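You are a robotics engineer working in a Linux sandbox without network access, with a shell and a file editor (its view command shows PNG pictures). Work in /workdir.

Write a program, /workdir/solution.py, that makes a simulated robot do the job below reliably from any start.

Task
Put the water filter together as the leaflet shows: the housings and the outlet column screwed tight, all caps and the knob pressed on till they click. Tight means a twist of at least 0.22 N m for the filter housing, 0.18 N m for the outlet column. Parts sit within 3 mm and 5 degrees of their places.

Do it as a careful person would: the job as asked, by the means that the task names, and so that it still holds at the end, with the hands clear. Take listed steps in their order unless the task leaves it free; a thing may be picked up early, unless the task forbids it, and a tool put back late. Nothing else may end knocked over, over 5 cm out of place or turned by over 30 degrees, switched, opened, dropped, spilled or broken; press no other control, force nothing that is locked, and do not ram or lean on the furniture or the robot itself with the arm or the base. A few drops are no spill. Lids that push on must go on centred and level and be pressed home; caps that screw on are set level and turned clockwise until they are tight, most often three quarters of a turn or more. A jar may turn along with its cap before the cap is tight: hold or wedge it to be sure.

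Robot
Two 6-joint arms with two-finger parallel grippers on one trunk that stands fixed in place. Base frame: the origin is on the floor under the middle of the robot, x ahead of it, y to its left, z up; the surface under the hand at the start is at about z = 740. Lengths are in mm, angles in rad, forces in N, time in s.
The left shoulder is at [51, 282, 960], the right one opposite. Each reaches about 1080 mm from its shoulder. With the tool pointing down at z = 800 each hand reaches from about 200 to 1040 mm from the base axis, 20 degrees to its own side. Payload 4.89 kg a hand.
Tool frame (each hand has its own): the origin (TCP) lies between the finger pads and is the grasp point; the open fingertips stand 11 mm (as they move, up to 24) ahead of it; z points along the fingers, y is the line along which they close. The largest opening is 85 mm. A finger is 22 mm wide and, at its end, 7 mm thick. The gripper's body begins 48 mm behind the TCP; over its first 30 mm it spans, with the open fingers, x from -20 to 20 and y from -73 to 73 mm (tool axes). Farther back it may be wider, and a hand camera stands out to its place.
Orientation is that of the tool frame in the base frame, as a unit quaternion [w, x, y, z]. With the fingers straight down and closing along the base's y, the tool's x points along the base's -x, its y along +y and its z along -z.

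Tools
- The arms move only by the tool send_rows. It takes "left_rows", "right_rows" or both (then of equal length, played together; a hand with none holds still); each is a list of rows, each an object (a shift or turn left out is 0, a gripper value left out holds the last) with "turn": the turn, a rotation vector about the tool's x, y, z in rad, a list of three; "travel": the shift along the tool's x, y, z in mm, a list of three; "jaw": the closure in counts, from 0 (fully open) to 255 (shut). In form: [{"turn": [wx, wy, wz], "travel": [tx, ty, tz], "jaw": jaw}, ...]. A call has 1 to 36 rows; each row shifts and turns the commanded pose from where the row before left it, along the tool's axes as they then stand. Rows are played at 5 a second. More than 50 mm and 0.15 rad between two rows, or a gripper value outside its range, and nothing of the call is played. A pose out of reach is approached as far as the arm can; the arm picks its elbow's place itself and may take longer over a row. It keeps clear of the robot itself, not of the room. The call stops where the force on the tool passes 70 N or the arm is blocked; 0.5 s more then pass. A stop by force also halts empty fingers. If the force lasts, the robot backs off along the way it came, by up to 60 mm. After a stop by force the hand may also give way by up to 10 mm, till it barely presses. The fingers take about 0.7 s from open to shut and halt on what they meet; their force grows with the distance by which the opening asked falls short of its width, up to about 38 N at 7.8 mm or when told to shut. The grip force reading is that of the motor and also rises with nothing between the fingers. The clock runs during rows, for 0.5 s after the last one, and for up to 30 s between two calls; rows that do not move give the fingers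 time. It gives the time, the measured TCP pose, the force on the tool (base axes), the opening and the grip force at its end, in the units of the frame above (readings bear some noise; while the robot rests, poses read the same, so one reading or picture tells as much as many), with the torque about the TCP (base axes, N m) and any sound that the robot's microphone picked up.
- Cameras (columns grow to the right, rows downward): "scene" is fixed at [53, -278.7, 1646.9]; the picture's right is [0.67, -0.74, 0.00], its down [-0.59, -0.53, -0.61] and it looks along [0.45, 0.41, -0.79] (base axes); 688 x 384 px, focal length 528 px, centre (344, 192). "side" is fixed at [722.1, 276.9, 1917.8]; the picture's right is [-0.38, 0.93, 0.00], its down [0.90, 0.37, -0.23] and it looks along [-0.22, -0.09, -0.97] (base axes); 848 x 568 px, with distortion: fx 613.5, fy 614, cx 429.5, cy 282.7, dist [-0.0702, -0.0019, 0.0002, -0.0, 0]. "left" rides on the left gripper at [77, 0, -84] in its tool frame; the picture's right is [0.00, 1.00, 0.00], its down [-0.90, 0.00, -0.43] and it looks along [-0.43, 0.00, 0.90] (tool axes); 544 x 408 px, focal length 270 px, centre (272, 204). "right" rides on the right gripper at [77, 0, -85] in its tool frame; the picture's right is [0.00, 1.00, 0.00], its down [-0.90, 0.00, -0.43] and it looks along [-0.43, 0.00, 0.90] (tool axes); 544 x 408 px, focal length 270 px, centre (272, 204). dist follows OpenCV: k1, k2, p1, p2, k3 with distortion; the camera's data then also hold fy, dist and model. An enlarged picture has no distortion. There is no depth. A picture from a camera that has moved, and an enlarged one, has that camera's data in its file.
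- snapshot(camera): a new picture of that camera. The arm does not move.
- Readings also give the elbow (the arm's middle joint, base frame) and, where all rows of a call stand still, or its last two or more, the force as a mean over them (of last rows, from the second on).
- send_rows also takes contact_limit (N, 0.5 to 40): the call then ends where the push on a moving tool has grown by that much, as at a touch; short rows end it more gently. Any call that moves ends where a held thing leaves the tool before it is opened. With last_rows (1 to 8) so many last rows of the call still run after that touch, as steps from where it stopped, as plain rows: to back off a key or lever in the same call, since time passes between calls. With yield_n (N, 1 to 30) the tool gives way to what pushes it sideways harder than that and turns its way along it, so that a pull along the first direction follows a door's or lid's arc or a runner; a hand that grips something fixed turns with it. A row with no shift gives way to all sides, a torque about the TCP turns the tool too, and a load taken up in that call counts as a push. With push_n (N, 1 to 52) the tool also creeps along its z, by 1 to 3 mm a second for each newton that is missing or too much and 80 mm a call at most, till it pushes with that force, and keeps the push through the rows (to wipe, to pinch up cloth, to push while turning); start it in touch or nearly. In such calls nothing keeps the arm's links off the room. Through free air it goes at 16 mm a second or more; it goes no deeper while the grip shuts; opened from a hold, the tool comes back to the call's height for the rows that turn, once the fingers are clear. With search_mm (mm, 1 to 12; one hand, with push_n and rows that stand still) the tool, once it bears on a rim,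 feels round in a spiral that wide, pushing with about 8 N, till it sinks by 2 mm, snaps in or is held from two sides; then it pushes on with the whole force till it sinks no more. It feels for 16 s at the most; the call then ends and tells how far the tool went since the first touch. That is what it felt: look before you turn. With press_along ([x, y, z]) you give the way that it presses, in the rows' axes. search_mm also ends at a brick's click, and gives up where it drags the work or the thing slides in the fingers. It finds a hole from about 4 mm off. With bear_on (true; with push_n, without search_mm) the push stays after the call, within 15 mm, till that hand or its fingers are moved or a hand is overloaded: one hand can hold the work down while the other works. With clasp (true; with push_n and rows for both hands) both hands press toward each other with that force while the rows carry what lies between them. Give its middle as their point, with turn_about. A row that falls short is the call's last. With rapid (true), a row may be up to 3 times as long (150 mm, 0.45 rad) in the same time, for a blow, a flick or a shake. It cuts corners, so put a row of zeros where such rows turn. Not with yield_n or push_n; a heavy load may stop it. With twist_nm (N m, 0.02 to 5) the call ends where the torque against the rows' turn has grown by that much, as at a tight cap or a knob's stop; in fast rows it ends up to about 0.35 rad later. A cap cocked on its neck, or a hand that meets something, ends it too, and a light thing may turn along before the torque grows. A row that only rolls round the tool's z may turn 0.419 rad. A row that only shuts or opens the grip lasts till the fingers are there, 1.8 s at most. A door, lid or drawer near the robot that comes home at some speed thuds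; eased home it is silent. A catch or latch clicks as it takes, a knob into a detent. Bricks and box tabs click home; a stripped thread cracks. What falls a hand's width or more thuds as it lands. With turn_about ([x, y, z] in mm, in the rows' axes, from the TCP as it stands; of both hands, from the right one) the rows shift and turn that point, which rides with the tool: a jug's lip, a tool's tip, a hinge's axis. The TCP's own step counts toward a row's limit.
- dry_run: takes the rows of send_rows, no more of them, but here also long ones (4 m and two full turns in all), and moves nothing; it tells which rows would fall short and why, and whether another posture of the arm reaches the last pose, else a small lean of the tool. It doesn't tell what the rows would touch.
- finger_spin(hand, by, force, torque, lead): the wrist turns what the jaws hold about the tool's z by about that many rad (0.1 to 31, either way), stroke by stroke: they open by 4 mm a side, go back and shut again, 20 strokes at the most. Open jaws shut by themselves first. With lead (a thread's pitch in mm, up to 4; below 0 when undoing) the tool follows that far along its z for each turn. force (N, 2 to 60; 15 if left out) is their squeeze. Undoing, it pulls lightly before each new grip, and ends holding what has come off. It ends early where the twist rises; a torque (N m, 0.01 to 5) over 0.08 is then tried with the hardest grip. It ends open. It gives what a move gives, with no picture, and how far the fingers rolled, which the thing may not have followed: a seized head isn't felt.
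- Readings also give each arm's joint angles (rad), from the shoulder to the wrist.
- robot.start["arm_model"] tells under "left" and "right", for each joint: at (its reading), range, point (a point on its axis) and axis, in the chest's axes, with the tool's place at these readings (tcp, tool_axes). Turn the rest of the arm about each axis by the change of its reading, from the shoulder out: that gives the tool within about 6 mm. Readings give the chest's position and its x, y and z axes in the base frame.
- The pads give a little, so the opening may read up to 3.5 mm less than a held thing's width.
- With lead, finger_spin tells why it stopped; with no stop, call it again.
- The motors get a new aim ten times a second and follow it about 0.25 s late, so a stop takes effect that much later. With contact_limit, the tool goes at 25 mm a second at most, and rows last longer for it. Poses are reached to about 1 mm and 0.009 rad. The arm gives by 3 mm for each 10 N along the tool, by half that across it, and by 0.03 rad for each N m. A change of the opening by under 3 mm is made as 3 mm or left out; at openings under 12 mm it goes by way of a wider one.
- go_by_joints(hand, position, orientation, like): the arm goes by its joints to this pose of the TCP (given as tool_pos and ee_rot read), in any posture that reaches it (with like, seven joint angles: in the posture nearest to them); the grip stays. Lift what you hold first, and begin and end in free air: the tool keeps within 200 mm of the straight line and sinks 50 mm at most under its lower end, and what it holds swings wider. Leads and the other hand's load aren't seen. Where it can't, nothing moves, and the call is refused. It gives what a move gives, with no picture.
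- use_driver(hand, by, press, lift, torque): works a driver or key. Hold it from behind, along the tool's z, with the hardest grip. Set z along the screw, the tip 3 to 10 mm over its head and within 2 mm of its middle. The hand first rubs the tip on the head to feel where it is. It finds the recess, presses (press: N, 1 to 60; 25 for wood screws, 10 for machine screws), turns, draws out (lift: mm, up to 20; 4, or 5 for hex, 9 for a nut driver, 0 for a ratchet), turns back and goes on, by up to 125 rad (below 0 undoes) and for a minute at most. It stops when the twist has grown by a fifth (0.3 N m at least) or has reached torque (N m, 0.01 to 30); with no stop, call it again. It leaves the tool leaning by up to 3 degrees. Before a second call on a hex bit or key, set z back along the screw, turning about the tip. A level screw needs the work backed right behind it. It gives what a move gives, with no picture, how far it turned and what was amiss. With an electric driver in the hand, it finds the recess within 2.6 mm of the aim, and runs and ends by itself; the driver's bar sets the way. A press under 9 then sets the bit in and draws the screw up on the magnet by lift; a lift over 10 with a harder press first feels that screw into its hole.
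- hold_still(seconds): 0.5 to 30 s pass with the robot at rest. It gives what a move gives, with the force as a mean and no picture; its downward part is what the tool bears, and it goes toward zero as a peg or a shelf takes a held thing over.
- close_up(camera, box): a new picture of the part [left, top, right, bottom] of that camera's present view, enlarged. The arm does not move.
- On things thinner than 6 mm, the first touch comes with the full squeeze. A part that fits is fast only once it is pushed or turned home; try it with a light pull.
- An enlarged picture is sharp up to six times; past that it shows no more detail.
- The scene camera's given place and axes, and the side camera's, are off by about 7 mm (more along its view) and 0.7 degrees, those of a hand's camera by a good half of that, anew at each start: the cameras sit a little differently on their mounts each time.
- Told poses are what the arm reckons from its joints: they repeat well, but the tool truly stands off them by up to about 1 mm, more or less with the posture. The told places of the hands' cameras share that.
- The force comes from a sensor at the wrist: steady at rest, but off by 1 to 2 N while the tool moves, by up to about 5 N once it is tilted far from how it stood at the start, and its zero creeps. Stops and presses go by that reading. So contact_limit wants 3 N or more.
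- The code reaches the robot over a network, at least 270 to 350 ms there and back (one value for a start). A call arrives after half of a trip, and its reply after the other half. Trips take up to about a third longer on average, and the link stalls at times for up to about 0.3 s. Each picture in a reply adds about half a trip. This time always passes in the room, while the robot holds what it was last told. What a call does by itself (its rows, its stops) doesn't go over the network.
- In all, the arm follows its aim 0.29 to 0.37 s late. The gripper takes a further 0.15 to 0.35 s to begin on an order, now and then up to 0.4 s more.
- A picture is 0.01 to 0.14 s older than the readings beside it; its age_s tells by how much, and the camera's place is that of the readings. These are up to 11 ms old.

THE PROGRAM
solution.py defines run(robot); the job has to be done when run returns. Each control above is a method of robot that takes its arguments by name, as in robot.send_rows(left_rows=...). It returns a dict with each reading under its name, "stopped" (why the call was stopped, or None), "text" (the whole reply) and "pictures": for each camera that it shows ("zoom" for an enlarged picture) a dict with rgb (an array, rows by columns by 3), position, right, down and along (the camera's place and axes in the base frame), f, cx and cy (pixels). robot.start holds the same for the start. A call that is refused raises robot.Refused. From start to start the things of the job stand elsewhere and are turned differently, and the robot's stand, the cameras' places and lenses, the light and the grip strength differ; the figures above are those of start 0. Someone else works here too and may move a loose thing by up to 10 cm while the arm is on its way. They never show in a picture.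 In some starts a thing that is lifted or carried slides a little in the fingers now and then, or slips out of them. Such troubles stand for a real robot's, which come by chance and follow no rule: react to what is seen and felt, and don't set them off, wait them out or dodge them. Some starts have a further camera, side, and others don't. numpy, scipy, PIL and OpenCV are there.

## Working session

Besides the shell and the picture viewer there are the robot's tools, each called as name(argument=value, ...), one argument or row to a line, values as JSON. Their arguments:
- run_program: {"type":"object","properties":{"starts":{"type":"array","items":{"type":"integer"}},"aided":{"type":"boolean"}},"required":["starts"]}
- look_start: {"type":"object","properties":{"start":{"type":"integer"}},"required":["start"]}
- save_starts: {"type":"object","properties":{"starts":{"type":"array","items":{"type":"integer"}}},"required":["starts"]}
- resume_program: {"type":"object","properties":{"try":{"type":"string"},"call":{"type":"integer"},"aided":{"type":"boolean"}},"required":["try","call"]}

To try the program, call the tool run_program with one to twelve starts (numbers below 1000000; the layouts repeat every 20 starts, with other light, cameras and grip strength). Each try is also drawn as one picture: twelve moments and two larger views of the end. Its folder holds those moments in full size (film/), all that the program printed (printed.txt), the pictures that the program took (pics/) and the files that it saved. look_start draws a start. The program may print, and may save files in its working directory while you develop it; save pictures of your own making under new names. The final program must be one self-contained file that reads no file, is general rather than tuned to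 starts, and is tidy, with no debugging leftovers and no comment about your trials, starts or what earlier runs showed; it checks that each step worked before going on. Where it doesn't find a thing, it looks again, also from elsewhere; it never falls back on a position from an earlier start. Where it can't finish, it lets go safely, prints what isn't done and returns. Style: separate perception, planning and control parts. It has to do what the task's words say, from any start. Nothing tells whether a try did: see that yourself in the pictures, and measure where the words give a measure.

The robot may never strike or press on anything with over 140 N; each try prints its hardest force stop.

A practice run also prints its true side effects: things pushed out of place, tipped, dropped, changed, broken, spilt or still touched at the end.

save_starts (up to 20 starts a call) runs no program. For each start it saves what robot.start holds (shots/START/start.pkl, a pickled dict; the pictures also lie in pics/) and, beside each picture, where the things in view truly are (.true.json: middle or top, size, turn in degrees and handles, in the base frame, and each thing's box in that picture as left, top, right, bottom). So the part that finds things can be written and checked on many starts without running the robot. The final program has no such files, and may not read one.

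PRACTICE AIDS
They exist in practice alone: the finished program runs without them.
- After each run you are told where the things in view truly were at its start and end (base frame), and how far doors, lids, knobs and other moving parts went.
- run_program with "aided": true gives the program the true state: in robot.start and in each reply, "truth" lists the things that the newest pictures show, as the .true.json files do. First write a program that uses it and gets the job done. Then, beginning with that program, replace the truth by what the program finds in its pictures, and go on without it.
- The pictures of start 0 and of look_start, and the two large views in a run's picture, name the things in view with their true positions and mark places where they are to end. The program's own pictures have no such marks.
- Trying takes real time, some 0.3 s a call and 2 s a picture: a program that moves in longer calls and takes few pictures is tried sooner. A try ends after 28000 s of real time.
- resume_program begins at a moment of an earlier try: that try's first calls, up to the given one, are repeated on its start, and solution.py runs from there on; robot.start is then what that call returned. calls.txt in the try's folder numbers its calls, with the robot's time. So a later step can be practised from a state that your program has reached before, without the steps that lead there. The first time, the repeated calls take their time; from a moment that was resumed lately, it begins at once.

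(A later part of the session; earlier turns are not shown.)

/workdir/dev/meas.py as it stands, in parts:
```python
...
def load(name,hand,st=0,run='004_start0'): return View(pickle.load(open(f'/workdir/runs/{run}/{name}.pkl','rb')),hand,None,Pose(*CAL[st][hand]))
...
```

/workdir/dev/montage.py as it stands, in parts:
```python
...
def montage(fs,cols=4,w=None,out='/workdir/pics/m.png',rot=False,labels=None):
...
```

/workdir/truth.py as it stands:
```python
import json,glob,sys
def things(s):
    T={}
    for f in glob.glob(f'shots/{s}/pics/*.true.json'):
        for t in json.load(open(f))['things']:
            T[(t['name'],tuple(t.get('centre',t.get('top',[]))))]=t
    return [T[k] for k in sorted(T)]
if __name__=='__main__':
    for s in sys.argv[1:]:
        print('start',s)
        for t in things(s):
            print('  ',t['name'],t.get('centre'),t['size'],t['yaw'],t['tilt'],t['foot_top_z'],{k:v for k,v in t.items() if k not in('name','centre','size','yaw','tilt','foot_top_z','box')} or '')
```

```bash
cd /workdir; cat src/20_vision.py src/24_survey.py
```

```text
# ======================================================================================
# Perception: pictures, and fitting the kit's solids to their edges
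# ======================================================================================

def sample(image, uv, border=cv2.BORDER_REPLICATE):
    """Bilinear values of an image at pixel positions of any shape."""
    flat = uv.reshape(-1, 2).astype(np.float32)
    count = len(flat)
    grid = np.resize(flat, (max(1, -(-count // 1024)), 1024, 2))
    values = cv2.remap(image, grid[..., 0], grid[..., 1], cv2.INTER_LINEAR, borderMode=border)
    return values.reshape((-1,) + image.shape[2:])[:count].reshape(uv.shape[:-1] + image.shape[2:])


class View:
    """A hand camera's picture. told is the camera's reported pose, pose the corrected one."""

    def __init__(self, picture, hand, tool, correction, hand_pieces=()):
        axes = np.array([picture["right"], picture["down"], picture["along"]], float).T
        self.told = Pose(np.array(picture["position"], float), Rotation.from_matrix(axes).as_matrix())
        self.pose = self.told @ correction
        self.hand, self.tool, self.hand_pieces = hand, tool, list(hand_pieces)
        self.rgb = np.asarray(picture["rgb"])
        self.f = float(picture["f"])
        self.centre = np.array([picture["cx"], picture["cy"]], float) - 0.5
        self.size = np.array(self.rgb.shape[1::-1])
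        self._gradients = {}

    def project(self, points, pose=None):
        q = (pose or self.pose).to_local(points)
        return self.centre + self.f * q[..., :2] / np.maximum(q[..., 2:], 1.0)

    def contains(self, uv, margin=3):
        return ((uv >= margin) & (uv <= self.size - 1 - margin)).all(-1)

    def rays(self, uv):
        q = (np.asarray(uv, float) - self.centre) / self.f
        return unit(np.concatenate([q, np.ones_like(q[..., :1])], -1) @ self.pose.R.T)

    def on_level(self, uv, z):
        rays = self.rays(uv)
        return self.pose.p + rays * (z - self.pose.p[2]) / np.minimum(rays[..., 2:], -1e-3)

    def pixel_size(self, point):
        return max(self.pose.to_local(point)[2], 20.0) / self.f

    def gradients(self, blur):
        """Colour gradients (rows, columns, 3) along u and v, in units of their noise."""
        if blur not in self._gradients:
            smooth = cv2.GaussianBlur(np.sqrt(self.rgb.astype(np.float32) + 6), (0, 0), blur)
            gu, gv = cv2.Sobel(smooth, -1, 1, 0, ksize=1), cv2.Sobel(smooth, -1, 0, 1, ksize=1)
            noise = np.median(np.linalg.norm(gu[::3, ::3], axis=2)) + 0.03 / blur
            self._gradients[blur] = gu / noise, gv / noise
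        return self._gradients[blur]

    def hidden(self, points, pieces, margin):
        """Which points are out of sight behind the pieces."""
        toward = self.pose.p - points
        length = np.linalg.norm(toward, axis=1, keepdims=True)
        steps = np.r_[np.arange(1.0, 9.0, 1.0), np.arange(10.0, length.max(initial=12.0) - 15, 2.5)]
        steps = steps[steps > 4 * margin]
        ray = points[:, None] + np.minimum(steps[None, :], length - 15)[..., None] * (toward / length)[:, None]
        return (distance_to(pieces, ray, limit=margin + 1) < margin).any(1)

    def outline(self, pieces, others=(), step_px=5.0, blockers=True):
        """The visible edge points of the pieces, and their tangents."""
        points, tangents = [], []
        for piece in pieces:
            step = step_px * self.pixel_size(piece.at.to_world(piece.sphere[0]))
            p, t = piece.edges(piece.at.to_local(self.pose.p), step)
            points.append(piece.at.to_world(p))
            tangents.append(t @ piece.at.R.T)
        points, tangents = np.concatenate(points), np.concatenate(tangents)
        keep = self.contains(self.project(points))
        keep[keep] = ~self.hidden(points[keep], pieces, -0.1)
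        if blockers:
            keep[keep] = ~self.hidden(points[keep], list(others) + self.hand_pieces, 0.3)
        return points[keep], tangents[keep]

    def normals(self, points, tangents):
        uv = self.project(points)
        along = unit(self.project(points + 0.1 * tangents) - uv + 1e-9)
        return uv, np.stack([along[:, 1], -along[:, 0]], 1)

    def edge_strength(self, uv, normals, blur, smear=(0.0,)):
        """How strongly the colour changes along the normals and not across them."""
        gu, gv = self.gradients(blur)
        nu, nv = normals[..., :1], normals[..., 1:]
        tangents = np.concatenate([-nv, nu], -1)
        du = sum(sample(gu, uv + s * tangents) for s in smear) / len(smear)
        dv = sum(sample(gv, uv + s * tangents) for s in smear) / len(smear)
        along = np.linalg.norm(du * nu + dv * nv, axis=-1)
        across = np.linalg.norm(dv * nu - du * nv, axis=-1)
        return np.maximum(along - across, 0) * self.contains(uv, 1)

    def best_shift(self, points, tangents, reach_px):
        """The shift in the picture that lays the edge points best on edges, and its score."""
        stride = max(1, len(points) // 150)
        uv, normals = self.normals(points[::stride], tangents[::stride])
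        shift, score = np.zeros(2), 0.0
        spacing = max(1.0, round(reach_px / 14))
        for reach, step in ((reach_px, spacing), (1.5 * spacing, max(0.5, spacing / 3))):
            line = step * np.arange(-math.ceil(reach / step), math.ceil(reach / step) + 1)
            shifts = shift + np.stack(np.meshgrid(line, line), -1).reshape(-1, 2)
            strength = self.edge_strength(uv + shifts[:, None], normals[None], max(1.2, round(0.7 * step, 1)))
            scores = (strength / (strength + 8)).mean(1)
            shift, score = shifts[scores.argmax()], scores.max()
        return shift, score

    def match_edges(self, points, tangents, window):
        """For each point the nearest clear edge along its normal: pixel, normal and weight."""
        uv, normals = self.normals(points, tangents)
        offsets = np.arange(-window - 0.5, window + 0.51, 0.5)
        lines = uv[:, None] + offsets[None, :, None] * normals[:, None]
        strength = self.edge_strength(lines, normals[:, None], 1.2, (-2.0, 0.0, 2.0))
        before, here, after = strength[:, :-2], strength[:, 1:-1], strength[:, 2:]
        peaks = here * (here >= before) * (here > after) * np.exp(-0.5 * (offsets[1:-1] / window) ** 2)
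        rows, best = np.arange(len(uv)), peaks.argmax(1)
        a, b, c = before[rows, best], here[rows, best], after[rows, best]
        found = offsets[1:-1][best] + 0.25 * np.clip((c - a) / np.maximum(2 * b - a - c, 1e-6), -1, 1)
        weight = np.clip((b - 1.5) / 5, 0, 1) * (peaks[rows, best] > 0)
        return uv + found[:, None] * normals, normals, weight


@dataclass
class Fit:
    pose: Pose
    support: float
    count: int


def solve_motion(pose, guess, sigma, frame, sightings, noise):
    """The pose that brings matched edge points onto their edges, given how far it may differ from guess."""
    normal_matrix, gradient = np.diag(1 / sigma ** 2), np.zeros(6)
    gradient -= np.r_[frame.T @ (pose.p - guess.p), frame.T @ turn_of(pose.R @ guess.R.T)] / sigma ** 2
    for view, points, (edges, normals, weight) in sightings:
        uv = view.project(points)
        error = np.einsum("ij,ij->i", edges - uv, normals)
        moves = [np.tile(axis, (len(points), 1)) for axis in frame.T]
        moves += [np.cross(axis, points - pose.p) for axis in frame.T]
        slope = np.stack([np.einsum("ij,ij->i", view.project(points + 1e-3 * m) - uv, normals) / 1e-3
                          for m in moves], 1)
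        weight = weight / (1 + (error / noise) ** 2) / 0.5 ** 2 * min(1.0, 60 / max(len(points), 1))
        normal_matrix += slope.T @ (slope * weight[:, None])
        gradient += slope.T @ (error * weight)
    step = np.linalg.solve(normal_matrix, gradient)
    return Pose(pose.p + frame @ step[:3], turn(frame @ step[3:]) @ pose.R)


def fit_solid(views, model, guesses, sigma, reach, others=(), frame=np.eye(3)):
    """Fit a rigid model to the edges in the views.

    The best of the guesses, shifted by up to reach mm in the first view, is refined; sigma holds
    how freely it moves along and about the axes of frame.
    """
    sigma = np.maximum(np.array(sigma, float), 1e-5)
    first, best = views[0], None
    for guess in guesses:
        points, tangents = first.outline(placed(model, guess), others)
        if len(points) >= 8:
            shift, score = first.best_shift(points, tangents, reach / first.pixel_size(points.mean(0)))
            if best is None or score > best[0]:
                best = score, guess, points, shift
    if best is None:
        return Fit(guesses[0], 0.0, 0)
    _, guess, points, shift = best
    pose, target = guess, np.tile(first.project(points) + shift, (2, 1))
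    local = np.tile(guess.to_local(points), (2, 1))
    directions = np.repeat(np.eye(2), len(points), 0)
    for _ in range(2):
        sighting = first, pose.to_world(local), (target, directions, np.full(len(local), 0.05))
        pose = solve_motion(pose, guess, sigma, frame, [sighting], 1e4)
    for window, rounds in ((4.0, 2), (2.5, 3), (1.5, 3)):
        outlines = [view.outline(placed(model, pose), others) for view in views]
        outlines = [(view, pose.to_local(p), t @ pose.R) for view, (p, t) in zip(views, outlines) if len(p)]
        for _ in range(rounds):
            sightings = [(view, pose.to_world(p), view.match_edges(pose.to_world(p), t @ pose.R.T, window))
                         for view, p, t in outlines]
            pose = solve_motion(pose, guess, sigma, frame, sightings, window / 2)
    weights = [view.match_edges(pose.to_world(p), t @ pose.R.T, 1.5)[2] for view, p, t in outlines]
    weights = np.concatenate(weights + [np.zeros(0)])
    return Fit(pose, float(weights.mean()) if len(weights) else 0.0, len(weights))


# --------------------------------------------------------------------------------------
# Perception: what stands where on the table
# --------------------------------------------------------------------------------------

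CELL = 2.5
GRID_X, GRID_Y = np.arange(120.0, 1080.0, CELL), np.arange(-620.0, 950.0, CELL)
GRID = np.stack([*np.meshgrid(GRID_X, GRID_Y, indexing="ij"), np.full((len(GRID_X), len(GRID_Y)), TABLE_Z)], -1)
LEAFLET_LEAN, LEAFLET_LENGTH = 0.52, 330.0
CLUTTER_HEIGHT = 112.0


def ramp(value, zero, one):
    return np.clip((value - zero) / (one - zero), 0, 1)


def tones(rgb):
    """Greenness, warmth and lightness of each pixel, on a log scale."""
    log = np.log(cv2.GaussianBlur(rgb.astype(np.float32), (0, 0), 0.8) + 8)
    return log[..., 1] - (log[..., 0] + log[..., 2]) / 2, log[..., 0] - log[..., 2], log.mean(2)


def table_tone(views):
    """Greenness and warmth of the table top as one camera shows it."""
    green, warm, light = (np.concatenate([t[::3, ::3].ravel() for t in group])
                          for group in zip(*(tones(view.rgb) for view in views)))
    chosen = (light > np.percentile(light, 45)) & (green > np.percentile(green, 70))
    return np.median(green[chosen]), np.median(warm[chosen])


def colour_masks(view, tone):
    """For each named colour how well each pixel matches it, judged against the table's tone."""
    green, warm, light = tones(view.rgb)
    green, warm = green - tone[0], warm - tone[1]
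    table = ramp(np.hypot(green / 0.03, warm / 0.12), 1.9, 0.9)
    bare = light[table > 0.9]
    light = light - (np.median(bare) if bare.size > 500 else np.percentile(light, 70))
    grey = ramp(green, -0.025, -0.055) * ramp(green, -0.2, -0.14) * ramp(np.abs(warm), 0.3, 0.2)
    masks = {
        "table": table * ramp(light, -1.2, -0.9),
        "blue": ramp(warm, -0.4, -0.65),
        "bluish": ramp(warm, -0.15, -0.3) * ramp(green, -0.05, -0.09),
        "clear": ramp(warm, -0.08, -0.18) * ramp(green, -0.1, -0.07) * ramp(warm, -0.65, -0.4),
        "green": ramp(green, 0.12, 0.25) * ramp(np.abs(warm), 0.6, 0.4),
        "yellow": ramp(warm, 0.4, 0.8) * ramp(green, -0.02, 0.1),
        "red": ramp(warm, 0.3, 0.6) * ramp(green, -0.15, -0.25),
        "black": grey * ramp(light, -0.45, -1.05),
        "white": grey * ramp(light, -0.55, -0.2) * ramp(warm, -0.06, -0.02),
        "chrome": ramp(np.hypot(green / 0.03, warm / 0.07), 0.8, 1.7) * ramp(light, -0.9, -0.6)
        * ramp(np.abs(warm - 0.1), 0.3, 0.2) * ramp(green, 0.06, 0.02),
    }
    return {name: mask.astype(np.float32) for name, mask in masks.items()}


def uncovered(view, pieces, spread=3):
    """1 for the pixels that none of the pieces covers."""
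    mask = np.ones(view.rgb.shape[:2], np.uint8)
    for piece in pieces:
        points = skin([piece], 25.0)
        if view.pose.to_local(points)[:, 2].min() > 8:
            cv2.fillConvexPoly(mask, cv2.convexHull(view.project(points).round().astype(np.int32)), 0)
    return cv2.erode(mask, np.ones((2 * spread + 1,) * 2, np.uint8), borderValue=1).astype(np.float32)


def stencil(size, yaw, inside):
    """A kernel over the grid that averages the cells for which inside(along, across) holds."""
    line = CELL * np.arange(-math.ceil(size / CELL), math.ceil(size / CELL) + 1)
    x, y = np.meshgrid(line, line, indexing="ij")
    kernel = inside(x * math.cos(yaw) + y * math.sin(yaw), y * math.cos(yaw) - x * math.sin(yaw))
    return kernel.astype(np.float32) / max(kernel.sum(), 1)


def annulus(inner, outer):
    return stencil(outer, 0, lambda a, b: (np.hypot(a, b) >= inner) & (np.hypot(a, b) <= outer))


def bar(yaw, start, end, half_width):
    size = math.hypot(max(abs(start), abs(end)), half_width)
    return stencil(size, yaw, lambda a, b: (a >= start) & (a <= end) & (np.abs(b) <= half_width))


def bar_margin(yaw, half_length, half_width, gap, breadth):
    def inside(a, b):
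        out = np.maximum(np.abs(a) - half_length, np.abs(b) - half_width)
        return (out >= gap) & (out <= gap + breadth)
    return stencil(math.hypot(half_length, half_width) + 1.5 * (gap + breadth), yaw, inside)


def mean_under(plane, kernel):
    return cv2.filter2D(plane, -1, kernel, borderType=cv2.BORDER_CONSTANT)


def best_over(yaws, score):
    scores = np.stack([score(yaw) for yaw in yaws])
    return scores.max(0), np.asarray(yaws)[scores.argmax(0)]


def peaks(score, spacing, least, count):
    """Grid indices of the highest maxima that lie apart from each other."""
    score, found = score.copy(), []
    while len(found) < count and score.max() > least:
        index = np.unravel_index(score.argmax(), score.shape)
        found.append(index)
        score[np.linalg.norm(GRID - GRID[index], axis=2) < spacing] = -1
    return found


def upright(point, height=0.0, yaw=0.0):
    return Pose(at_height(point, TABLE_Z + height), turn(UP * yaw))


def lying(kind, point, yaw, level=0.0):
    """The pose of a part on its side, its coloured patch over the point and its top toward yaw."""
    axis = heading(yaw)
    foot = at_height(point, TABLE_Z + level + kind.radius) - axis * (kind.patch[1] + kind.patch[2]) / 2
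    return Pose(foot, turn_onto(UP, axis))


def footprint_block(cells, height, spread):
    centre, size, degrees = cv2.minAreaRect(GRID[cells][:, :2].astype(np.float32))
    half = np.array([size[0] / 2 + spread, size[1] / 2 + spread, height / 2])
    return Block(half, upright(centre, height / 2, math.radians(degrees)))


class Survey:
    """Wide views of the table, laid over each other on level planes."""

    def __init__(self, views, tone):
        self.views = views
        self.masks = [colour_masks(view, tone[view.hand]) for view in views]
        self.open = [uncovered(view, view.hand_pieces) for view in views]

    def layers(self, colour, height, known=()):
        """Each view's mask on the plane at that height, and where the view sees that plane."""
        values, seen = [], []
        for view, masks, unhidden in zip(self.views, self.masks, self.open):
            uv = view.project(GRID + UP * height)
            unhidden = unhidden * uncovered(view, known) if known else unhidden
            values.append(sample(masks[colour], uv))
            seen.append((sample(unhidden, uv) > 0.9) & view.contains(uv))
        return np.array(values), np.array(seen)

    def plane(self, colour, height, known=()):
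        values, seen = self.layers(colour, height, known)
        return ((values * seen).sum(0) / (seen.sum(0) + 0.15)).astype(np.float32)

    def bare(self, known=()):
        """The cells seen to be bare table, and the cells seen at all."""
        values, seen = self.layers("table", 0.0, known)
        best = cv2.GaussianBlur((values * seen).max(0), (0, 0), 0.8)
        return best > 0.6, seen.any(0)

    def table_top(self):
        """A block for the table as far as it has been seen."""
        labels, count = ndimage.label(ndimage.binary_opening(self.bare()[0], np.ones((5, 5))))
        sizes = ndimage.sum(labels > 0, labels, np.arange(1, count + 1))
        cells = np.isin(labels, 1 + np.flatnonzero(sizes >= 0.05 * sizes.max()))
        points = GRID[cells]
        front = np.array([(row[0], GRID_Y[j]) for j in range(len(GRID_Y)) if len(row := GRID_X[cells[:, j]])])
        slope = straight_edge(front[front[:, 0] < front[:, 0].min() + 60])[0]
        frame = upright((0, 0), 0, -math.atan(slope))
        local = frame.to_local(points)
        (near, right, _), (far, left, _) = local.min(0), local.max(0)
        return placed([block((near, far), (right, left), (-60, 0))], frame)[0]

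    def leaflets(self, table, known):
        """The leaning sheets at the back of the table."""
        bare, _ = self.bare()
        local = table.at.to_local(GRID)
        back = (local[..., 0] > table.half[0] - 300) & (np.abs(local[..., :2]) < table.half[:2]).all(-1)
        covered = ~bare & back & (distance_to(known, GRID + UP * 10) > 6)
        labels, count = ndimage.label(ndimage.binary_opening(covered, np.ones((48, 48))))
        sheets = []
        for label in range(1, count + 1):
            cells = labels == label
            front = np.array([(row[0], GRID_Y[j]) for j in range(len(GRID_Y)) if len(row := GRID_X[cells[:, j]])])
            front = front[front[:, 0] < np.median(front[:, 0]) + 25]
            slope, offset = straight_edge(front)
            frame = upright((offset - CELL, 0), 0, -math.atan(slope))
            frame = Pose(frame.p, frame.R @ turn((0, LEAFLET_LEAN, 0)))
            sides = front[:, 1].min() - CELL, front[:, 1].max() + CELL
            sheets += placed([block((0, 170), sides, (0, LEAFLET_LENGTH))], frame)
        return sheets

    def clutter(self, table, known, holders):
        """Blocks for whatever else covers the table; holders are (point, height) of low racks."""
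        bare, seen = self.bare(known)
        inside = (np.abs(table.at.to_local(GRID)[..., :2]) < table.half[:2] - 6).all(-1)
        covered = ndimage.binary_opening(seen & ~bare & inside, np.ones((4, 4)))
        labels, count = ndimage.label(covered)
        blocks = []
        for label in range(1, count + 1):
            cells = labels == label
            heights = [h for p, h in holders if np.linalg.norm(GRID[cells][:, :2] - p[:2], axis=1).min() < 40]
            blocks.append(footprint_block(cells, max(heights, default=CLUTTER_HEIGHT), 2.0 if heights else 8.0))
        return blocks

    def base_guesses(self, allowed):
        white = self.plane("white", DECK)
        score, yaws = best_over(np.arange(0, math.pi, math.pi / 48), lambda yaw: (
            mean_under(white, bar_margin(yaw, 180, 50, -22, 18)) - mean_under(white, bar_margin(yaw, 180, 50, 6, 16))))
        return [upright(GRID[i], 0, yaws[i] + flip) for i in peaks(score * allowed, 60, 0.25, 2) for flip in (0, math.pi)]

    def standing_score(self, kind, level, known):
        radius, low, high = kind.patch
        height = level + (low + high) / 2
        if kind is SPOUT:
            hub, arm = self.plane("chrome", level + high, known), self.plane("chrome", level + 27, known)
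            score, yaws = best_over(np.arange(0, 2 * math.pi, math.pi / 18), lambda yaw: (
                mean_under(arm, bar(yaw, 30, 85, 4)) - mean_under(arm, bar(yaw, 30, 85, 14))))
            return mean_under(hub, annulus(7, 15)) - mean_under(hub, annulus(21, 30)) + score, yaws
        plane = self.plane("bluish" if kind is RISER else kind.colour, height, known)
        if kind is SEAL:
            around = np.maximum(mean_under(plane, annulus(14, 21)), mean_under(plane, annulus(32, 38)))
            return 2 * (mean_under(plane, annulus(24.5, 28.3)) - around), 0 * plane
        hollow = kind.model[0].bore if kind is WASHER else 0
        around = annulus(radius + 4, radius + 10 + (high - low) / 5)
        return mean_under(plane, annulus(hollow, radius - 1)) - mean_under(plane, around), 0 * plane

    def lying_score(self, kind, known):
        radius, low, high = kind.patch
        half, middle = (high - low) / 2, (low + high) / 2
        plane = self.plane("bluish" if kind is RISER else kind.colour, kind.radius, known)
        shaft = {HOUSING: "clear", RISER: "white", COLUMN: "chrome"}.get(kind)
        body = self.plane(shaft, kind.radius, known) if shaft else None

        def score(yaw):
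            patch = mean_under(plane, bar(yaw, -half, half, radius))
            patch -= mean_under(plane, bar_margin(yaw, half, radius, 4, 8))
            if body is None:
                return patch
            stretch = kind.band[1] - middle, kind.band[2] - middle
            along = 2 * mean_under(body, bar(yaw, *stretch, kind.band[0]))
            along -= mean_under(body, bar(yaw, stretch[0], stretch[1] + 10, kind.band[0] + 12))
            return np.sqrt(np.maximum(patch, 0) * np.maximum(along, 0))
        return best_over(np.arange(0, 2 * math.pi if shaft else math.pi, math.pi / 18), score)

    def candidates(self, kind, allowed, known, fallen=False):
        """Places that look like a part of this kind, the likeliest first."""
        found, spacing = [], 1.5 * kind.radius + 8
        if kind is HOUSING or (fallen and kind not in (SEAL, WASHER, SPOUT)):
            score, yaws = self.lying_score(kind, known)
            found += [Part(kind, lying(kind, GRID[i], yaws[i]), float(score[i]))
                      for i in peaks(score * allowed, spacing, 0.2, kind.count + 3)]
        levels = {kind.rest, 0.0, DECK} if fallen else {kind.rest} if kind is not HOUSING else ()
        for level in levels:
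            score, yaws = self.standing_score(kind, level, known)
            found += [Part(kind, upright(GRID[i], level, yaws[i]), float(score[i]))
                      for i in peaks(score * allowed, spacing, 0.2, kind.count + 3)]
        return sorted(found, key=lambda part: -part.score)


def straight_edge(points):
    """Slope and offset of x over y for points that mostly lie on one straight edge."""
    guess = 0.0, np.median(points[:, 0])
    fit = least_squares(lambda c: points[:, 0] - c[0] * points[:, 1] - c[1], guess, loss="cauchy", f_scale=2.0)
    return fit.x
```

```bash
cd /workdir; cat src/30_arm.py dev/exp_arm.py dev/cal1.py dev/lib.py dev/s1.py
```

```text
# ======================================================================================
# Planning: the arm's postures, grasps and paths
# ======================================================================================

def dot(a, b):
    return (a * b).sum(-1)


def angle_about(a, b, axis):
    return np.arctan2(dot(np.cross(a, b), axis), dot(a, b) - dot(a, axis) * dot(b, axis))


class Kinematics:
    """Closed-form joint angles and link places of one arm, in the posture that it starts in."""

    def __init__(self, model, chest):
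        used = [i for i, (low, high) in enumerate(model["range"]) if high > low]
        self.at = np.array(model["at"])[used]
        self.range = np.array(model["range"])[used]
        self.points = chest.to_world(np.array(model["point"])[used])
        self.axes = unit(np.array(model["axis"])[used] @ chest.R.T)
        self.tool = Pose(chest.to_world(model["tcp"]), chest.R @ np.array(model["tool_axes"]).T)
        root, shoulder, elbow, wrist, second, last = self.points
        normal = self.axes[1]
        centre = last + self.axes[5] * ((second - last) @ self.axes[5])
        self.setback = (self.tool.p - centre) @ self.tool.axis
        self.sideways = [(p - root) @ normal for p in (shoulder, elbow, wrist, centre)]
        self.wrist_length = (wrist - centre) @ self.axes[4]
        self.limbs = [v - normal * (v @ normal) for v in (elbow - shoulder, wrist - elbow)]
        self.flip = np.sign(np.cross(normal, self.axes[5]) @ self.axes[4])
        self.spin_sign = np.sign(self.axes[5] @ self.tool.axis)

    def solve(self, positions, rotations):
        """Joint angles (n, 6), whether each pose is in easy reach, and the links as spheres."""
        root, normal0 = self.points[0], self.axes[1]
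        tool_x, tool_z = rotations[:, :, 0], rotations[:, :, 2]
        centre = positions - self.setback * tool_z
        offset = centre - root
        away = np.hypot(offset[:, 0], offset[:, 1])
        bearing = np.arctan2(offset[:, 1], offset[:, 0]) - np.arcsin(np.clip(self.sideways[3] / away, -1, 1))
        ahead = np.stack([np.cos(bearing), np.sin(bearing), 0 * bearing], 1)
        normal = np.cross(UP, ahead)
        last_axis = self.spin_sign * tool_z
        crossed = np.cross(normal, last_axis)
        wrist_axis = self.flip * unit(crossed + 1e-9)
        wrist = centre + self.wrist_length * wrist_axis + (self.sideways[2] - self.sideways[3]) * normal
        upper, fore = (np.linalg.norm(limb) for limb in self.limbs)
        out, rise = dot(wrist - root, ahead), (wrist - root)[:, 2]
        span = np.hypot(out, rise)
        slope = np.arctan2(rise, out) + np.arccos(np.clip((upper**2 + span**2 - fore**2) / (2 * upper * span), -1, 1))
        upper_limb = upper * (np.cos(slope)[:, None] * ahead + np.sin(slope)[:, None] * UP)
        fore_limb = out[:, None] * ahead + rise[:, None] * UP - upper_limb
        pitches = [angle_about(UP, new, normal) - angle_about(UP, old, normal0) for new, old in
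                   ((upper_limb, self.limbs[0]), (fore_limb, self.limbs[1]), (wrist_axis, self.axes[4]))]
        changes = np.stack([
            angle_about(normal0, normal, self.axes[0]), pitches[0], pitches[1] - pitches[0],
            (pitches[2] - pitches[1]) * np.sign(self.axes[3] @ normal0),
            angle_about(normal, last_axis, wrist_axis) - angle_about(normal0, self.axes[5], self.axes[4]),
            angle_about(wrist_axis, tool_x, last_axis) - angle_about(self.axes[4], self.tool.R[:, 0], self.axes[5])], 1)
        middle = self.range.mean(1)
        joints = middle + wrap(self.at + changes - middle)
        easy = ((joints > self.range[:, 0] + 0.08) & (joints < self.range[:, 1] - 0.08)).all(1)
        easy &= (span < 0.985 * (upper + fore)) & (away > 190) & (np.linalg.norm(crossed, axis=1) > 0.4)
        elbow = root + upper_limb + self.sideways[1] * normal
        inward = np.sign(self.sideways[3]) * normal
        capsules = ((positions - 150 * tool_z, centre - 25 * tool_z, 42),
                    (centre, centre + 1.25 * self.wrist_length * wrist_axis, 42),
                    (centre + self.wrist_length * wrist_axis, wrist - 32 * inward, 44),
                    (wrist, elbow, 44),
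                    (elbow - 30 * inward, elbow + 160 * inward, 62),
                    (root + self.sideways[0] * normal, elbow + (self.sideways[0] - self.sideways[1]) * normal, 60))
        shares = np.linspace(0, 1, 7)[None, :, None]
        spheres = np.concatenate([a[:, None] + shares * (b - a)[:, None] for a, b, _ in capsules], 1)
        return joints, easy, spheres, np.repeat([r for _, _, r in capsules], 7)

import pickle, time
np.set_printoptions(precision=2,suppress=True,linewidth=160)
CAL=pickle.load(open('/workdir/dev/cal.pkl','rb'))
def jaw_for(o): return int(round(np.clip(255*(1-o/85),0,255)))
class XArm:
    def __init__(s,robot,hand,st=0):
        s.r,s.hand=robot,hand; s.fix=Pose(*CAL[st][hand]); s.note(robot.start); s.aim=s.pose
    def note(s,rep):
        h=s.hand; w,x,y,z=rep[h+'_ee_rot']; s.rep=rep
        s.pose=Pose(np.array(rep[h+'_tool_pos'],float),Rotation.from_quat([x,y,z,w]).as_matrix())
        s.opening=rep[h+'_opening']; s.force=np.array(rep[h+'_ft_force']); s.torque=np.array(rep[h+'_wrist_torque']); s.grip=rep[h+'_grasp_force']
    def say(s,tag,full=False):
        ex={k:str(v)[:45] if k=='stopped' else v for k,v in s.rep.items() if not k.startswith(('left_','right_','chest')) and 'joints allow' not in k and k!='stops so far' and not k.startswith('stopped in') and k not in('text','pictures','clock','truth','arm_model') and v is not None}
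        print(tag,'t=%.1f'%s.rep['clock'],s.pose.p,'F',s.force,'T',s.torque,'open',s.opening,'grip',s.grip,ex or '')
        if full: print('   TEXT',s.rep['text'].split('clock')[0][:600])
    def move(s,*targets,step=45,ang=.14,jaw=None,still=0,**kw):
        rows=[];a=s.aim
        for b in targets:
            rv=turn_of(a.R.T@b.R); n=max(1,math.ceil(max(np.linalg.norm(b.p-a.p)/step,np.linalg.norm(rv)/ang)-1e-6)); R=a.R
            for i in range(n):
                rows.append({'travel':(R.T@(b.p-a.p)/n).tolist(),'turn':(rv/n).tolist()}); R=R@turn(rv/n)
            a=b
        rows+=[{'travel':[0,0,0]}]*still
        if jaw is not None: rows[0]=dict(rows[0],jaw=jaw_for(jaw))
        while rows:
            s.note(s.r.send_rows(**{s.hand+'_rows':rows[:36]},**kw)); rows=rows[36:]
            if s.rep['stopped']: break
        s.aim=a if not(s.rep['stopped'] or kw.keys()&{'push_n','yield_n'}) else s.pose
    def jaw(s,o): s.note(s.r.send_rows(**{s.hand+'_rows':[{'jaw':jaw_for(o)}]}))
    def settle(s,T,tol=.3):
        for _ in range(3):
            e=T.p-s.pose.p
            if np.linalg.norm(e[:2])<tol: break
            s.move(Pose(s.aim.p+e,s.aim.R))
        print('  settled',T.p-s.pose.p)
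    def go(s,T,z=1010,**kw):
        s.move(Pose(at_height(s.aim.p,max(z,s.aim.p[2])),s.aim.R),Pose(at_height(T.p,max(z,T.p[2])),T.R),T,**kw)
    def zoom(s,point,size):
        cam=s.pose@CAMERA@s.fix; q=cam.to_local(point); c=np.array([272,204])+270.5*q[:2]/q[2]
        w=float(np.clip(270.5*size/q[2]/2,46,272)); half=np.array([w,.75*w]); c=np.clip(c,half,[544,408]-half)
        pic=s.r.close_up(camera=s.hand,box=[*(c-half),*(c+half)])['pictures']['zoom']
        return View(pic,s.hand,s.pose,s.fix,placed(hand_model(s.opening+1)[:7],s.pose))
    def find(s,model,guess,size,sig=(8,8,.3,0,0,0),reach=10,others=(),name=None,frame=np.eye(3)):
        pcs=placed(model,guess); v=s.zoom(pcs[0].at.to_world(pcs[0].sphere[0]),size)
        f=fit_solid([v],model,[guess],sig,reach,others,frame)
        print('  fit',name,f.pose.p,'d',f.pose.p-guess.p,'axis',f.pose.axis*57.3,'sup %.2f'%f.support,f.count)
        if name:
            im=v.rgb.copy()
            for u in v.project(v.outline(placed(model,f.pose),others,8)[0]): cv2.circle(im,tuple(np.round(u*16).astype(int).tolist()),14,(255,0,255),-1,cv2.LINE_AA,4)
            cv2.imwrite(name+'.png',im[...,::-1])
        return f.pose
def down(p,yaw=0,pitch=0): return Pose(np.array(p,float),turn(UP*yaw)@turn((0,pitch,0))@DOWN)
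B0=Pose(np.array([601.,201,740]),turn(UP*math.radians(-93)))
def seat(x,z): return Pose(B0.to_world([x,0,z]))
def pick(a,kind,xy,yaw=0,grip=0,name='p',spare=20,tips=None):
    P=Pose(at_height(xy,740+kind.rest)); tips=kind.tips if tips is None else tips
    gz=tips+tip_reach(kind.width)
    a.go(down(P.p+UP*(max(gz,kind.height+15)+45),yaw),jaw=min(85,kind.width+spare))
    P=a.find(kind.model,P,max(kind.height*1.6,4*kind.radius+20),name=name+'_find')
    T=down(P.p+UP*gz,yaw); a.move(T,step=25); a.settle(T); a.jaw(grip); a.say('gripped')
    rel=a.pose.inverse()@P
    a.move(a.aim.shifted(UP*60),step=20); a.say('lifted')
    return rel
def held(a,kind,rel,name):
    P=a.find(kind.model,a.pose@rel,max(kind.height*1.3,3*kind.radius+20),(2,.5,1,.02,.03,0),4,name=name,frame=a.pose.R)
    return a.pose.inverse()@P
def hover(a,kind,rel,i,z,yaw=0,name='h',above=45,model=None):
    x=(*BOSS_X,INLET_X,OUTLET_X)[i]; S=seat(x,z)
    R=down((0,0,0),yaw).R
    a.go(Pose(S.p+UP*above-R@rel.p,R))
    rel=held(a,kind,rel,name+'_held')
    Bp=a.find(model or [BASE_MODEL[i]],B0,80,(3,3,.3,0,0,0),4,placed(kind.model,a.pose@rel),name=name+'_target')
    return rel,Pose(Bp.to_world([x,0,z])-R@rel.p,R)
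exec(open('/workdir/dev/lib.py').read())
from truth import things
def boss(x,r=23,hr=6.2): return Round(((r,28),(r,49)),hr,((r,49),(hr,49)),Pose(np.array([x,0,0.])),sides=False)
def calib(st):
  D=pickle.load(open(f'/workdir/runs/006_start{st}/data.pkl','rb'))
  b=[t for t in things(st) if t['name']=='filter base'][0]
  B=Pose(at_height(b['centre'],740),turn(UP*math.radians(b['yaw'])))
  out={}
  for hand in HANDS:
    xs=[-100,-14,72]; model=[boss(x) for x in xs]; obs=[]
    items=[(pic,k) for h,pic,rd,k in D['cal'] if h==hand]+[(pic,2+i) for i,(h,pic,rd) in enumerate(D['survey']) if h==hand]
    for pic,k in items:
        v=View(pic,hand,None,NOFIX)
        for j in range(3):
            if not v.contains(v.project(B.to_world([xs[j],0,49])),20): continue
            f=fit_solid([v],[model[j]],[B],[10,10,5,0,0,0],12)
            if f.support<.6: continue
            p,t=v.outline(placed([model[j]],f.pose))
            obs.append((v,k,j,f.pose.to_local(p)-[xs[j],0,0],v.match_edges(p,t,1.5)))
    def res(x):
        fix=Pose(x[:3],turn(x[3:6])); Bp=Pose(B.p+[x[6],x[7],0],turn(UP*x[8])@B.R); o=[]
        for v,k,j,p,(e,n,w) in obs:
            q=p.copy(); big=np.hypot(q[:,0],q[:,1])>10; q[:,:2]*=np.where(big,1+x[10],1+x[11])[:,None]
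            P=Bp.to_world(q+[xs[1]+(j-1)*x[9],0,0])+x[12:].reshape(-1,3)[k]
            r=((v.project(P,v.told@fix)-e)*n).sum(1); r=r/np.sqrt(1+abs(r))
            o.append(r*np.sqrt(w*30/len(r))/.4)
        return np.concatenate(o+[x[:3]/5,x[3:6]/.008,x[12:]/.25])
    x=least_squares(res,np.r_[np.zeros(9),86,0,0,np.zeros(30)]).x
    print(st,hand,len(obs),x[:3],np.degrees(x[3:6]),x[6:8],'sp %.2f r %.2f %.2f'%(x[9],23*(1+x[10]),6.2*(1+x[11])),x[12:18],'%.2f'%np.sqrt((res(x)**2).sum()/len(obs)/30))
    out[hand]=Pose(x[:3],turn(x[3:6]))
  return out
if __name__=='__main__':
  sys.path.insert(0,'/workdir')
  C={st:{h:(p.p,p.R) for h,p in calib(st).items()} for st in range(10)}
  pickle.dump(C,open('/workdir/dev/cal.pkl','wb'))
import glob,pickle,sys,os,time
for _f in sorted(glob.glob('/workdir/src/[0-8]*.py')): exec(compile(open(_f).read(),_f,'exec'))
sys.path[:0]=['/workdir/dev','/workdir']
from montage import montage
np.set_printoptions(precision=2,suppress=True,linewidth=160)
NOFIX=Pose(np.zeros(3))
def draw(view,pieces,others=(),scale=1,color=(255,0,255),img=None,step=5):
    im=cv2.resize(view.rgb,None,fx=scale,fy=scale,interpolation=cv2.INTER_CUBIC) if img is None else img
    p,t=view.outline(pieces,others,step)
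    for u in view.project(p):
        cv2.circle(im,tuple(np.round(((u+.5)*scale-.5)*16).astype(int).tolist()),10,color,-1,cv2.LINE_AA,4)
    return im
exec(open('/workdir/dev/meas.py').read())
from truth import things
q2R=lambda q:Rotation.from_quat([q[1],q[2],q[3],q[0]]).as_matrix()
def topdraw(S,pcs,parts):
    values,seen=S.layers('table',0); best=(values*seen).max(0); im=np.dstack([60+best*150]*3).astype(np.uint8)
    px=lambda P:np.stack([(P[...,1]-GRID_Y[0])/CELL,(P[...,0]-GRID_X[0])/CELL],-1).round().astype(np.int32)
    for p in pcs:
        P=skin([p],20); P=P[P[:,2]>739]
        if len(P): cv2.polylines(im,[cv2.convexHull(px(P))],True,(255,0,0),1)
    for p in parts:
        for pc in p.pieces: cv2.polylines(im,[cv2.convexHull(px(skin([pc],5)))],True,(0,0,255),1)
    return im[::-1,::-1].copy()
ims=[]
if __name__=='__main__':
  for st in map(int,sys.argv[1:]):
    t0=time.time()
    D=pickle.load(open(f'/workdir/runs/006_start{st}/data.pkl','rb')); V=[]
    for h,pic,rd in D['survey']:
        T=Pose(np.array(rd[h+'_tool_pos']),q2R(rd[h+'_ee_rot'])); V.append(View(pic,h,T,Pose(*CAL[st][h]),placed(hand_model(85)[:7],T)))
    S=Survey(V,{h:table_tone([v for v in V if v.hand==h]) for h in HANDS})
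    table=S.table_top(); on=(np.abs(table.at.to_local(GRID)[...,:2])<table.half[:2]).all(-1)
    G=S.base_guesses(on); fits=[fit_solid(sorted(V,key=lambda v:flat_distance(v.pose.p+[100,0,0],g.p))[:3],BASE_MODEL,[g],(10,10,3,0,0,.05),10) for g in G]
    B=max(fits,key=lambda f:f.support).pose; known=placed([SLAB]+BASE_MODEL,B)
    leaf=S.leaflets(table,known); known+=leaf
    print(st,'table x %.0f..%.0f left %.0f'%(table.at.p[0]-table.half[0],table.at.p[0]+table.half[0],table.at.p[1]+table.half[1]),'base',B.p[:2],round(math.degrees(yaw_of(B.R[:,0]))),[round(f.support,2) for f in fits],len(leaf))
    parts=[]; s=''
    for kind in (HOUSING,*CARTRIDGES[::-1],SEAL,WASHER,RISER,COLUMN,RETAINER,INLET_CAP,KNOB,SPOUT):
        pcs=known+[pc for p in parts for pc in p.pieces]
        allowed=on&(distance_to(pcs,GRID+UP*18)>3)
        C=S.candidates(kind,allowed,leaf)
        parts+=C[:kind.count]; s+=' %s:%s|%s'%(kind.name[:5],','.join('%.2f'%c.score for c in C[:kind.count]),'%.2f'%C[kind.count].score if len(C)>kind.count else '-')
    print('  ',s); err=''
    for t in things(st):
        if 'base' in t['name']: continue
        c=np.array(t['centre'])
        if 'spout' in t['name']: c=c-39*heading(math.radians(t['yaw']-90))
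        k=[k for k in KINDS if t['name'].endswith(k.name)][0]
        e=min([flat_distance(p.middle,c) for p in parts if p.kind is k] or [999])
        if e>5: err+=' %s %.0f'%(k.name,e)
    cl=S.clutter(table,known+[pc for p in parts for pc in p.pieces],[(p.pose.p,{SEAL:16,WASHER:16,RISER:30}[p.kind]) for p in parts if p.kind.rest])
    print('   err:',err,'t=%.1f'%(time.time()-t0))
    ims.append(topdraw(S,[table]+known+cl,parts))
  montage(ims,3,628)
  for p in parts: print(p.kind.name,p.pose.p,round(math.degrees(yaw_of(p.pose.axis if p.kind is HOUSING else p.pose.R[:,0]))),round(p.score,2))
```

```bash
cd /workdir; cat dev/meas.py dev/montage.py truth.py; python3 truth.py 0; python3 - <<'E'
exec(open('/workdir/dev/lib.py').read())
D=pickle.load(open('/workdir/runs/006_start0/data.pkl','rb'))
montage([np.asarray(p['rgb']) for h,p,r in D['survey']],3,544)
for h,p,r in D['survey']: print(h,r[h+'_tool_pos'])
E
```

```text
exec(open('/workdir/dev/lib.py').read())
CAL=pickle.load(open('/workdir/dev/cal.pkl','rb'))
def load(name,hand,st=0,run='004_start0'): return View(pickle.load(open(f'/workdir/runs/{run}/{name}.pkl','rb')),hand,None,Pose(*CAL[st][hand]))
def measure(views,make,x0,pos,R=np.eye(3),reach=10,sig=(10,10,.01,0,0,0),prior=1.5,wins=(8,5,3,2,2)):
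    x=np.array(x0,float); sig=np.maximum(sig,1e-4)
    pose=fit_solid(views,make(*x),[Pose(np.array(pos,float),R)],sig,reach).pose
    for win in wins:
        obs=[]
        for v in views:
            for i,pc in enumerate(placed(make(*x),pose)):
                if isinstance(pc,Block): continue
                p,t=v.outline([pc],step_px=3); k=~v.hidden(p,placed(make(*x),pose),-.1); p,t=p[k],t[k]
                if not len(p): continue
                q=pc.at.to_local(p); r=np.hypot(q[:,0],q[:,1]); key=list(pc.rims)+list(pc.outline)
                isrim=abs(t@pc.at.axis)<.5
                d=np.array([np.where(isrim if j<len(pc.rims) else ~isrim,abs(r-a)+abs(q[:,2]-b)*(1 if j<len(pc.rims) else 1e-4),1e9) for j,(a,b) in enumerate(key)]).argmin(0)
                obs.append((v,i,q,r,d,isrim,np.array(key),v.match_edges(p,t,win)))
        def res(y):
            P=Pose(pose.p+y[:3],turn(y[3:6])@pose.R); m=placed(make(*y[6:]),P); o=[]
            for v,i,q,r,d,isrim,key0,(e,n,w) in obs:
                key=np.array(list(m[i].rims)+list(m[i].outline))
                qq=q.copy(); qq[:,:2]*=(key[d,0]/r)[:,None]; qq[:,2]+=isrim*(key[d,1]-key0[d,1])
                rr=((v.project(m[i].at.to_world(qq))-e)*n).sum(1); o.append(rr/np.sqrt(1+abs(rr))*np.sqrt(w))
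            return np.concatenate(o+[y[:6]/sig,(y[6:]-x0)/prior])
        y=least_squares(res,np.r_[np.zeros(6),x]).x; x=y[6:]; pose=Pose(pose.p+y[:3],turn(y[3:6])@pose.R)
    print(pose.p,'params',x,'rms %.2f'%np.sqrt((res(y)**2).mean()))
    return placed(make(*x),pose),pose
def crop(v,pcs,scale=2,size=300,centre=None):
    im=draw(v,pcs,scale=scale,step=8); c=(v.project(pcs[0].at.to_world(pcs[0].sphere[0])) if centre is None else np.array(centre))*scale
    x,y=np.clip(c-size,0,np.array(im.shape[1::-1])-2*size).astype(int)
    return im[y:y+2*size,x:x+2*size]
import sys,math
from PIL import Image, ImageDraw
def montage(fs,cols=4,w=None,out='/workdir/pics/m.png',rot=False,labels=None):
    ims=[(Image.open(f) if isinstance(f,str) else Image.fromarray(f)).convert('RGB') for f in fs]
    w=w or ims[0].width; h=int(ims[0].height*w/ims[0].width)
    o=Image.new('RGB',(w*cols,h*math.ceil(len(ims)/cols)))
    for k,im in enumerate(ims):
        im=im.resize((w,int(im.height*w/im.width)),Image.LANCZOS)
        if rot: im=im.rotate(180)
        lab=labels[k] if labels else (fs[k].split('/')[-1][:-4] if isinstance(fs[k],str) else str(k))
        ImageDraw.Draw(im).text((3,3),lab,fill=(255,255,0))
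        o.paste(im,((k%cols)*w,(k//cols)*h))
    o.save(out)
if __name__=='__main__':
    a=sys.argv[1:]
    montage(a[3:],int(a[0]),int(a[1]),rot=a[2]=='r')
import json,glob,sys
def things(s):
    T={}
    for f in glob.glob(f'shots/{s}/pics/*.true.json'):
        for t in json.load(open(f))['things']:
            T[(t['name'],tuple(t.get('centre',t.get('top',[]))))]=t
    return [T[k] for k in sorted(T)]
if __name__=='__main__':
    for s in sys.argv[1:]:
        print('start',s)
        for t in things(s):
            print('  ',t['name'],t.get('centre'),t['size'],t['yaw'],t['tilt'],t['foot_top_z'],{k:v for k,v in t.items() if k not in('name','centre','size','yaw','tilt','foot_top_z','box')} or '')
start 0
   carbon cartridge [377.0, 402.0, 776.0] [40.0, 40.0, 72.0] -26.0 0 [740.0, 812.0] 
   filter base [601.0, 201.0, 764.0] [360.0, 100.0, 49.0] -93.0 0 [740.0, 789.0] 
   filter housing [408.0, 516.0, 769.0] [58.0, 58.0, 114.0] -53.0 90 [739.0, 798.0] 
   filter housing [563.0, 621.0, 769.0] [58.0, 58.0, 114.0] -74.0 90 [739.0, 798.0] 
   filter spout [836.0, -128.0, 760.0] [32.0, 110.0, 40.0] 60.0 0 [740.0, 780.0] 
   housing seal [421.0, 139.0, 758.0] [57.0, 57.0, 5.0] -91.0 0 [756.0, 761.0] 
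   housing seal [422.0, 227.0, 758.0] [57.0, 57.0, 5.0] -91.0 0 [756.0, 761.0] 
   housing seal [423.0, 315.0, 758.0] [57.0, 57.0, 5.0] -91.0 0 [756.0, 761.0] 
   outlet washer [421.0, 72.0, 758.0] [28.0, 27.0, 5.0] -91.0 0 [756.0, 761.0] 
   resin cartridge [655.0, 647.0, 776.0] [40.0, 40.0, 72.0] 54.0 0 [740.0, 812.0] 
   retainer cap [484.0, -5.0, 748.0] [29.0, 28.0, 16.0] 131.0 0 [740.0, 756.0] 
   retainer cap [695.0, 91.0, 748.0] [29.0, 28.0, 16.0] -136.0 0 [740.0, 756.0] 
   riser pipe [580.0, -19.0, 798.0] [12.0, 12.0, 100.0] -97.0 0 [748.0, 848.0] 
   riser pipe [625.0, -25.0, 798.0] [12.0, 12.0, 100.0] -97.0 0 [748.0, 848.0] 
   riser pipe [669.0, -30.0, 798.0] [12.0, 12.0, 100.0] -97.0 0 [748.0, 848.0] 
   sediment cartridge [500.0, 402.0, 776.0] [40.0, 40.0, 72.0] -151.0 0 [740.0, 812.0] 
left [600.0, 200.0, 1099.8]
left [599.6, 560.3, 1100.5]
left [360.6, 559.7, 1099.8]
left [359.3, 200.0, 1099.6]
right [359.8, -329.7, 1099.1]
right [600.8, -329.7, 1100.6]
right [598.3, -60.9, 1100.6]
right [359.7, -60.6, 1100.7]
```

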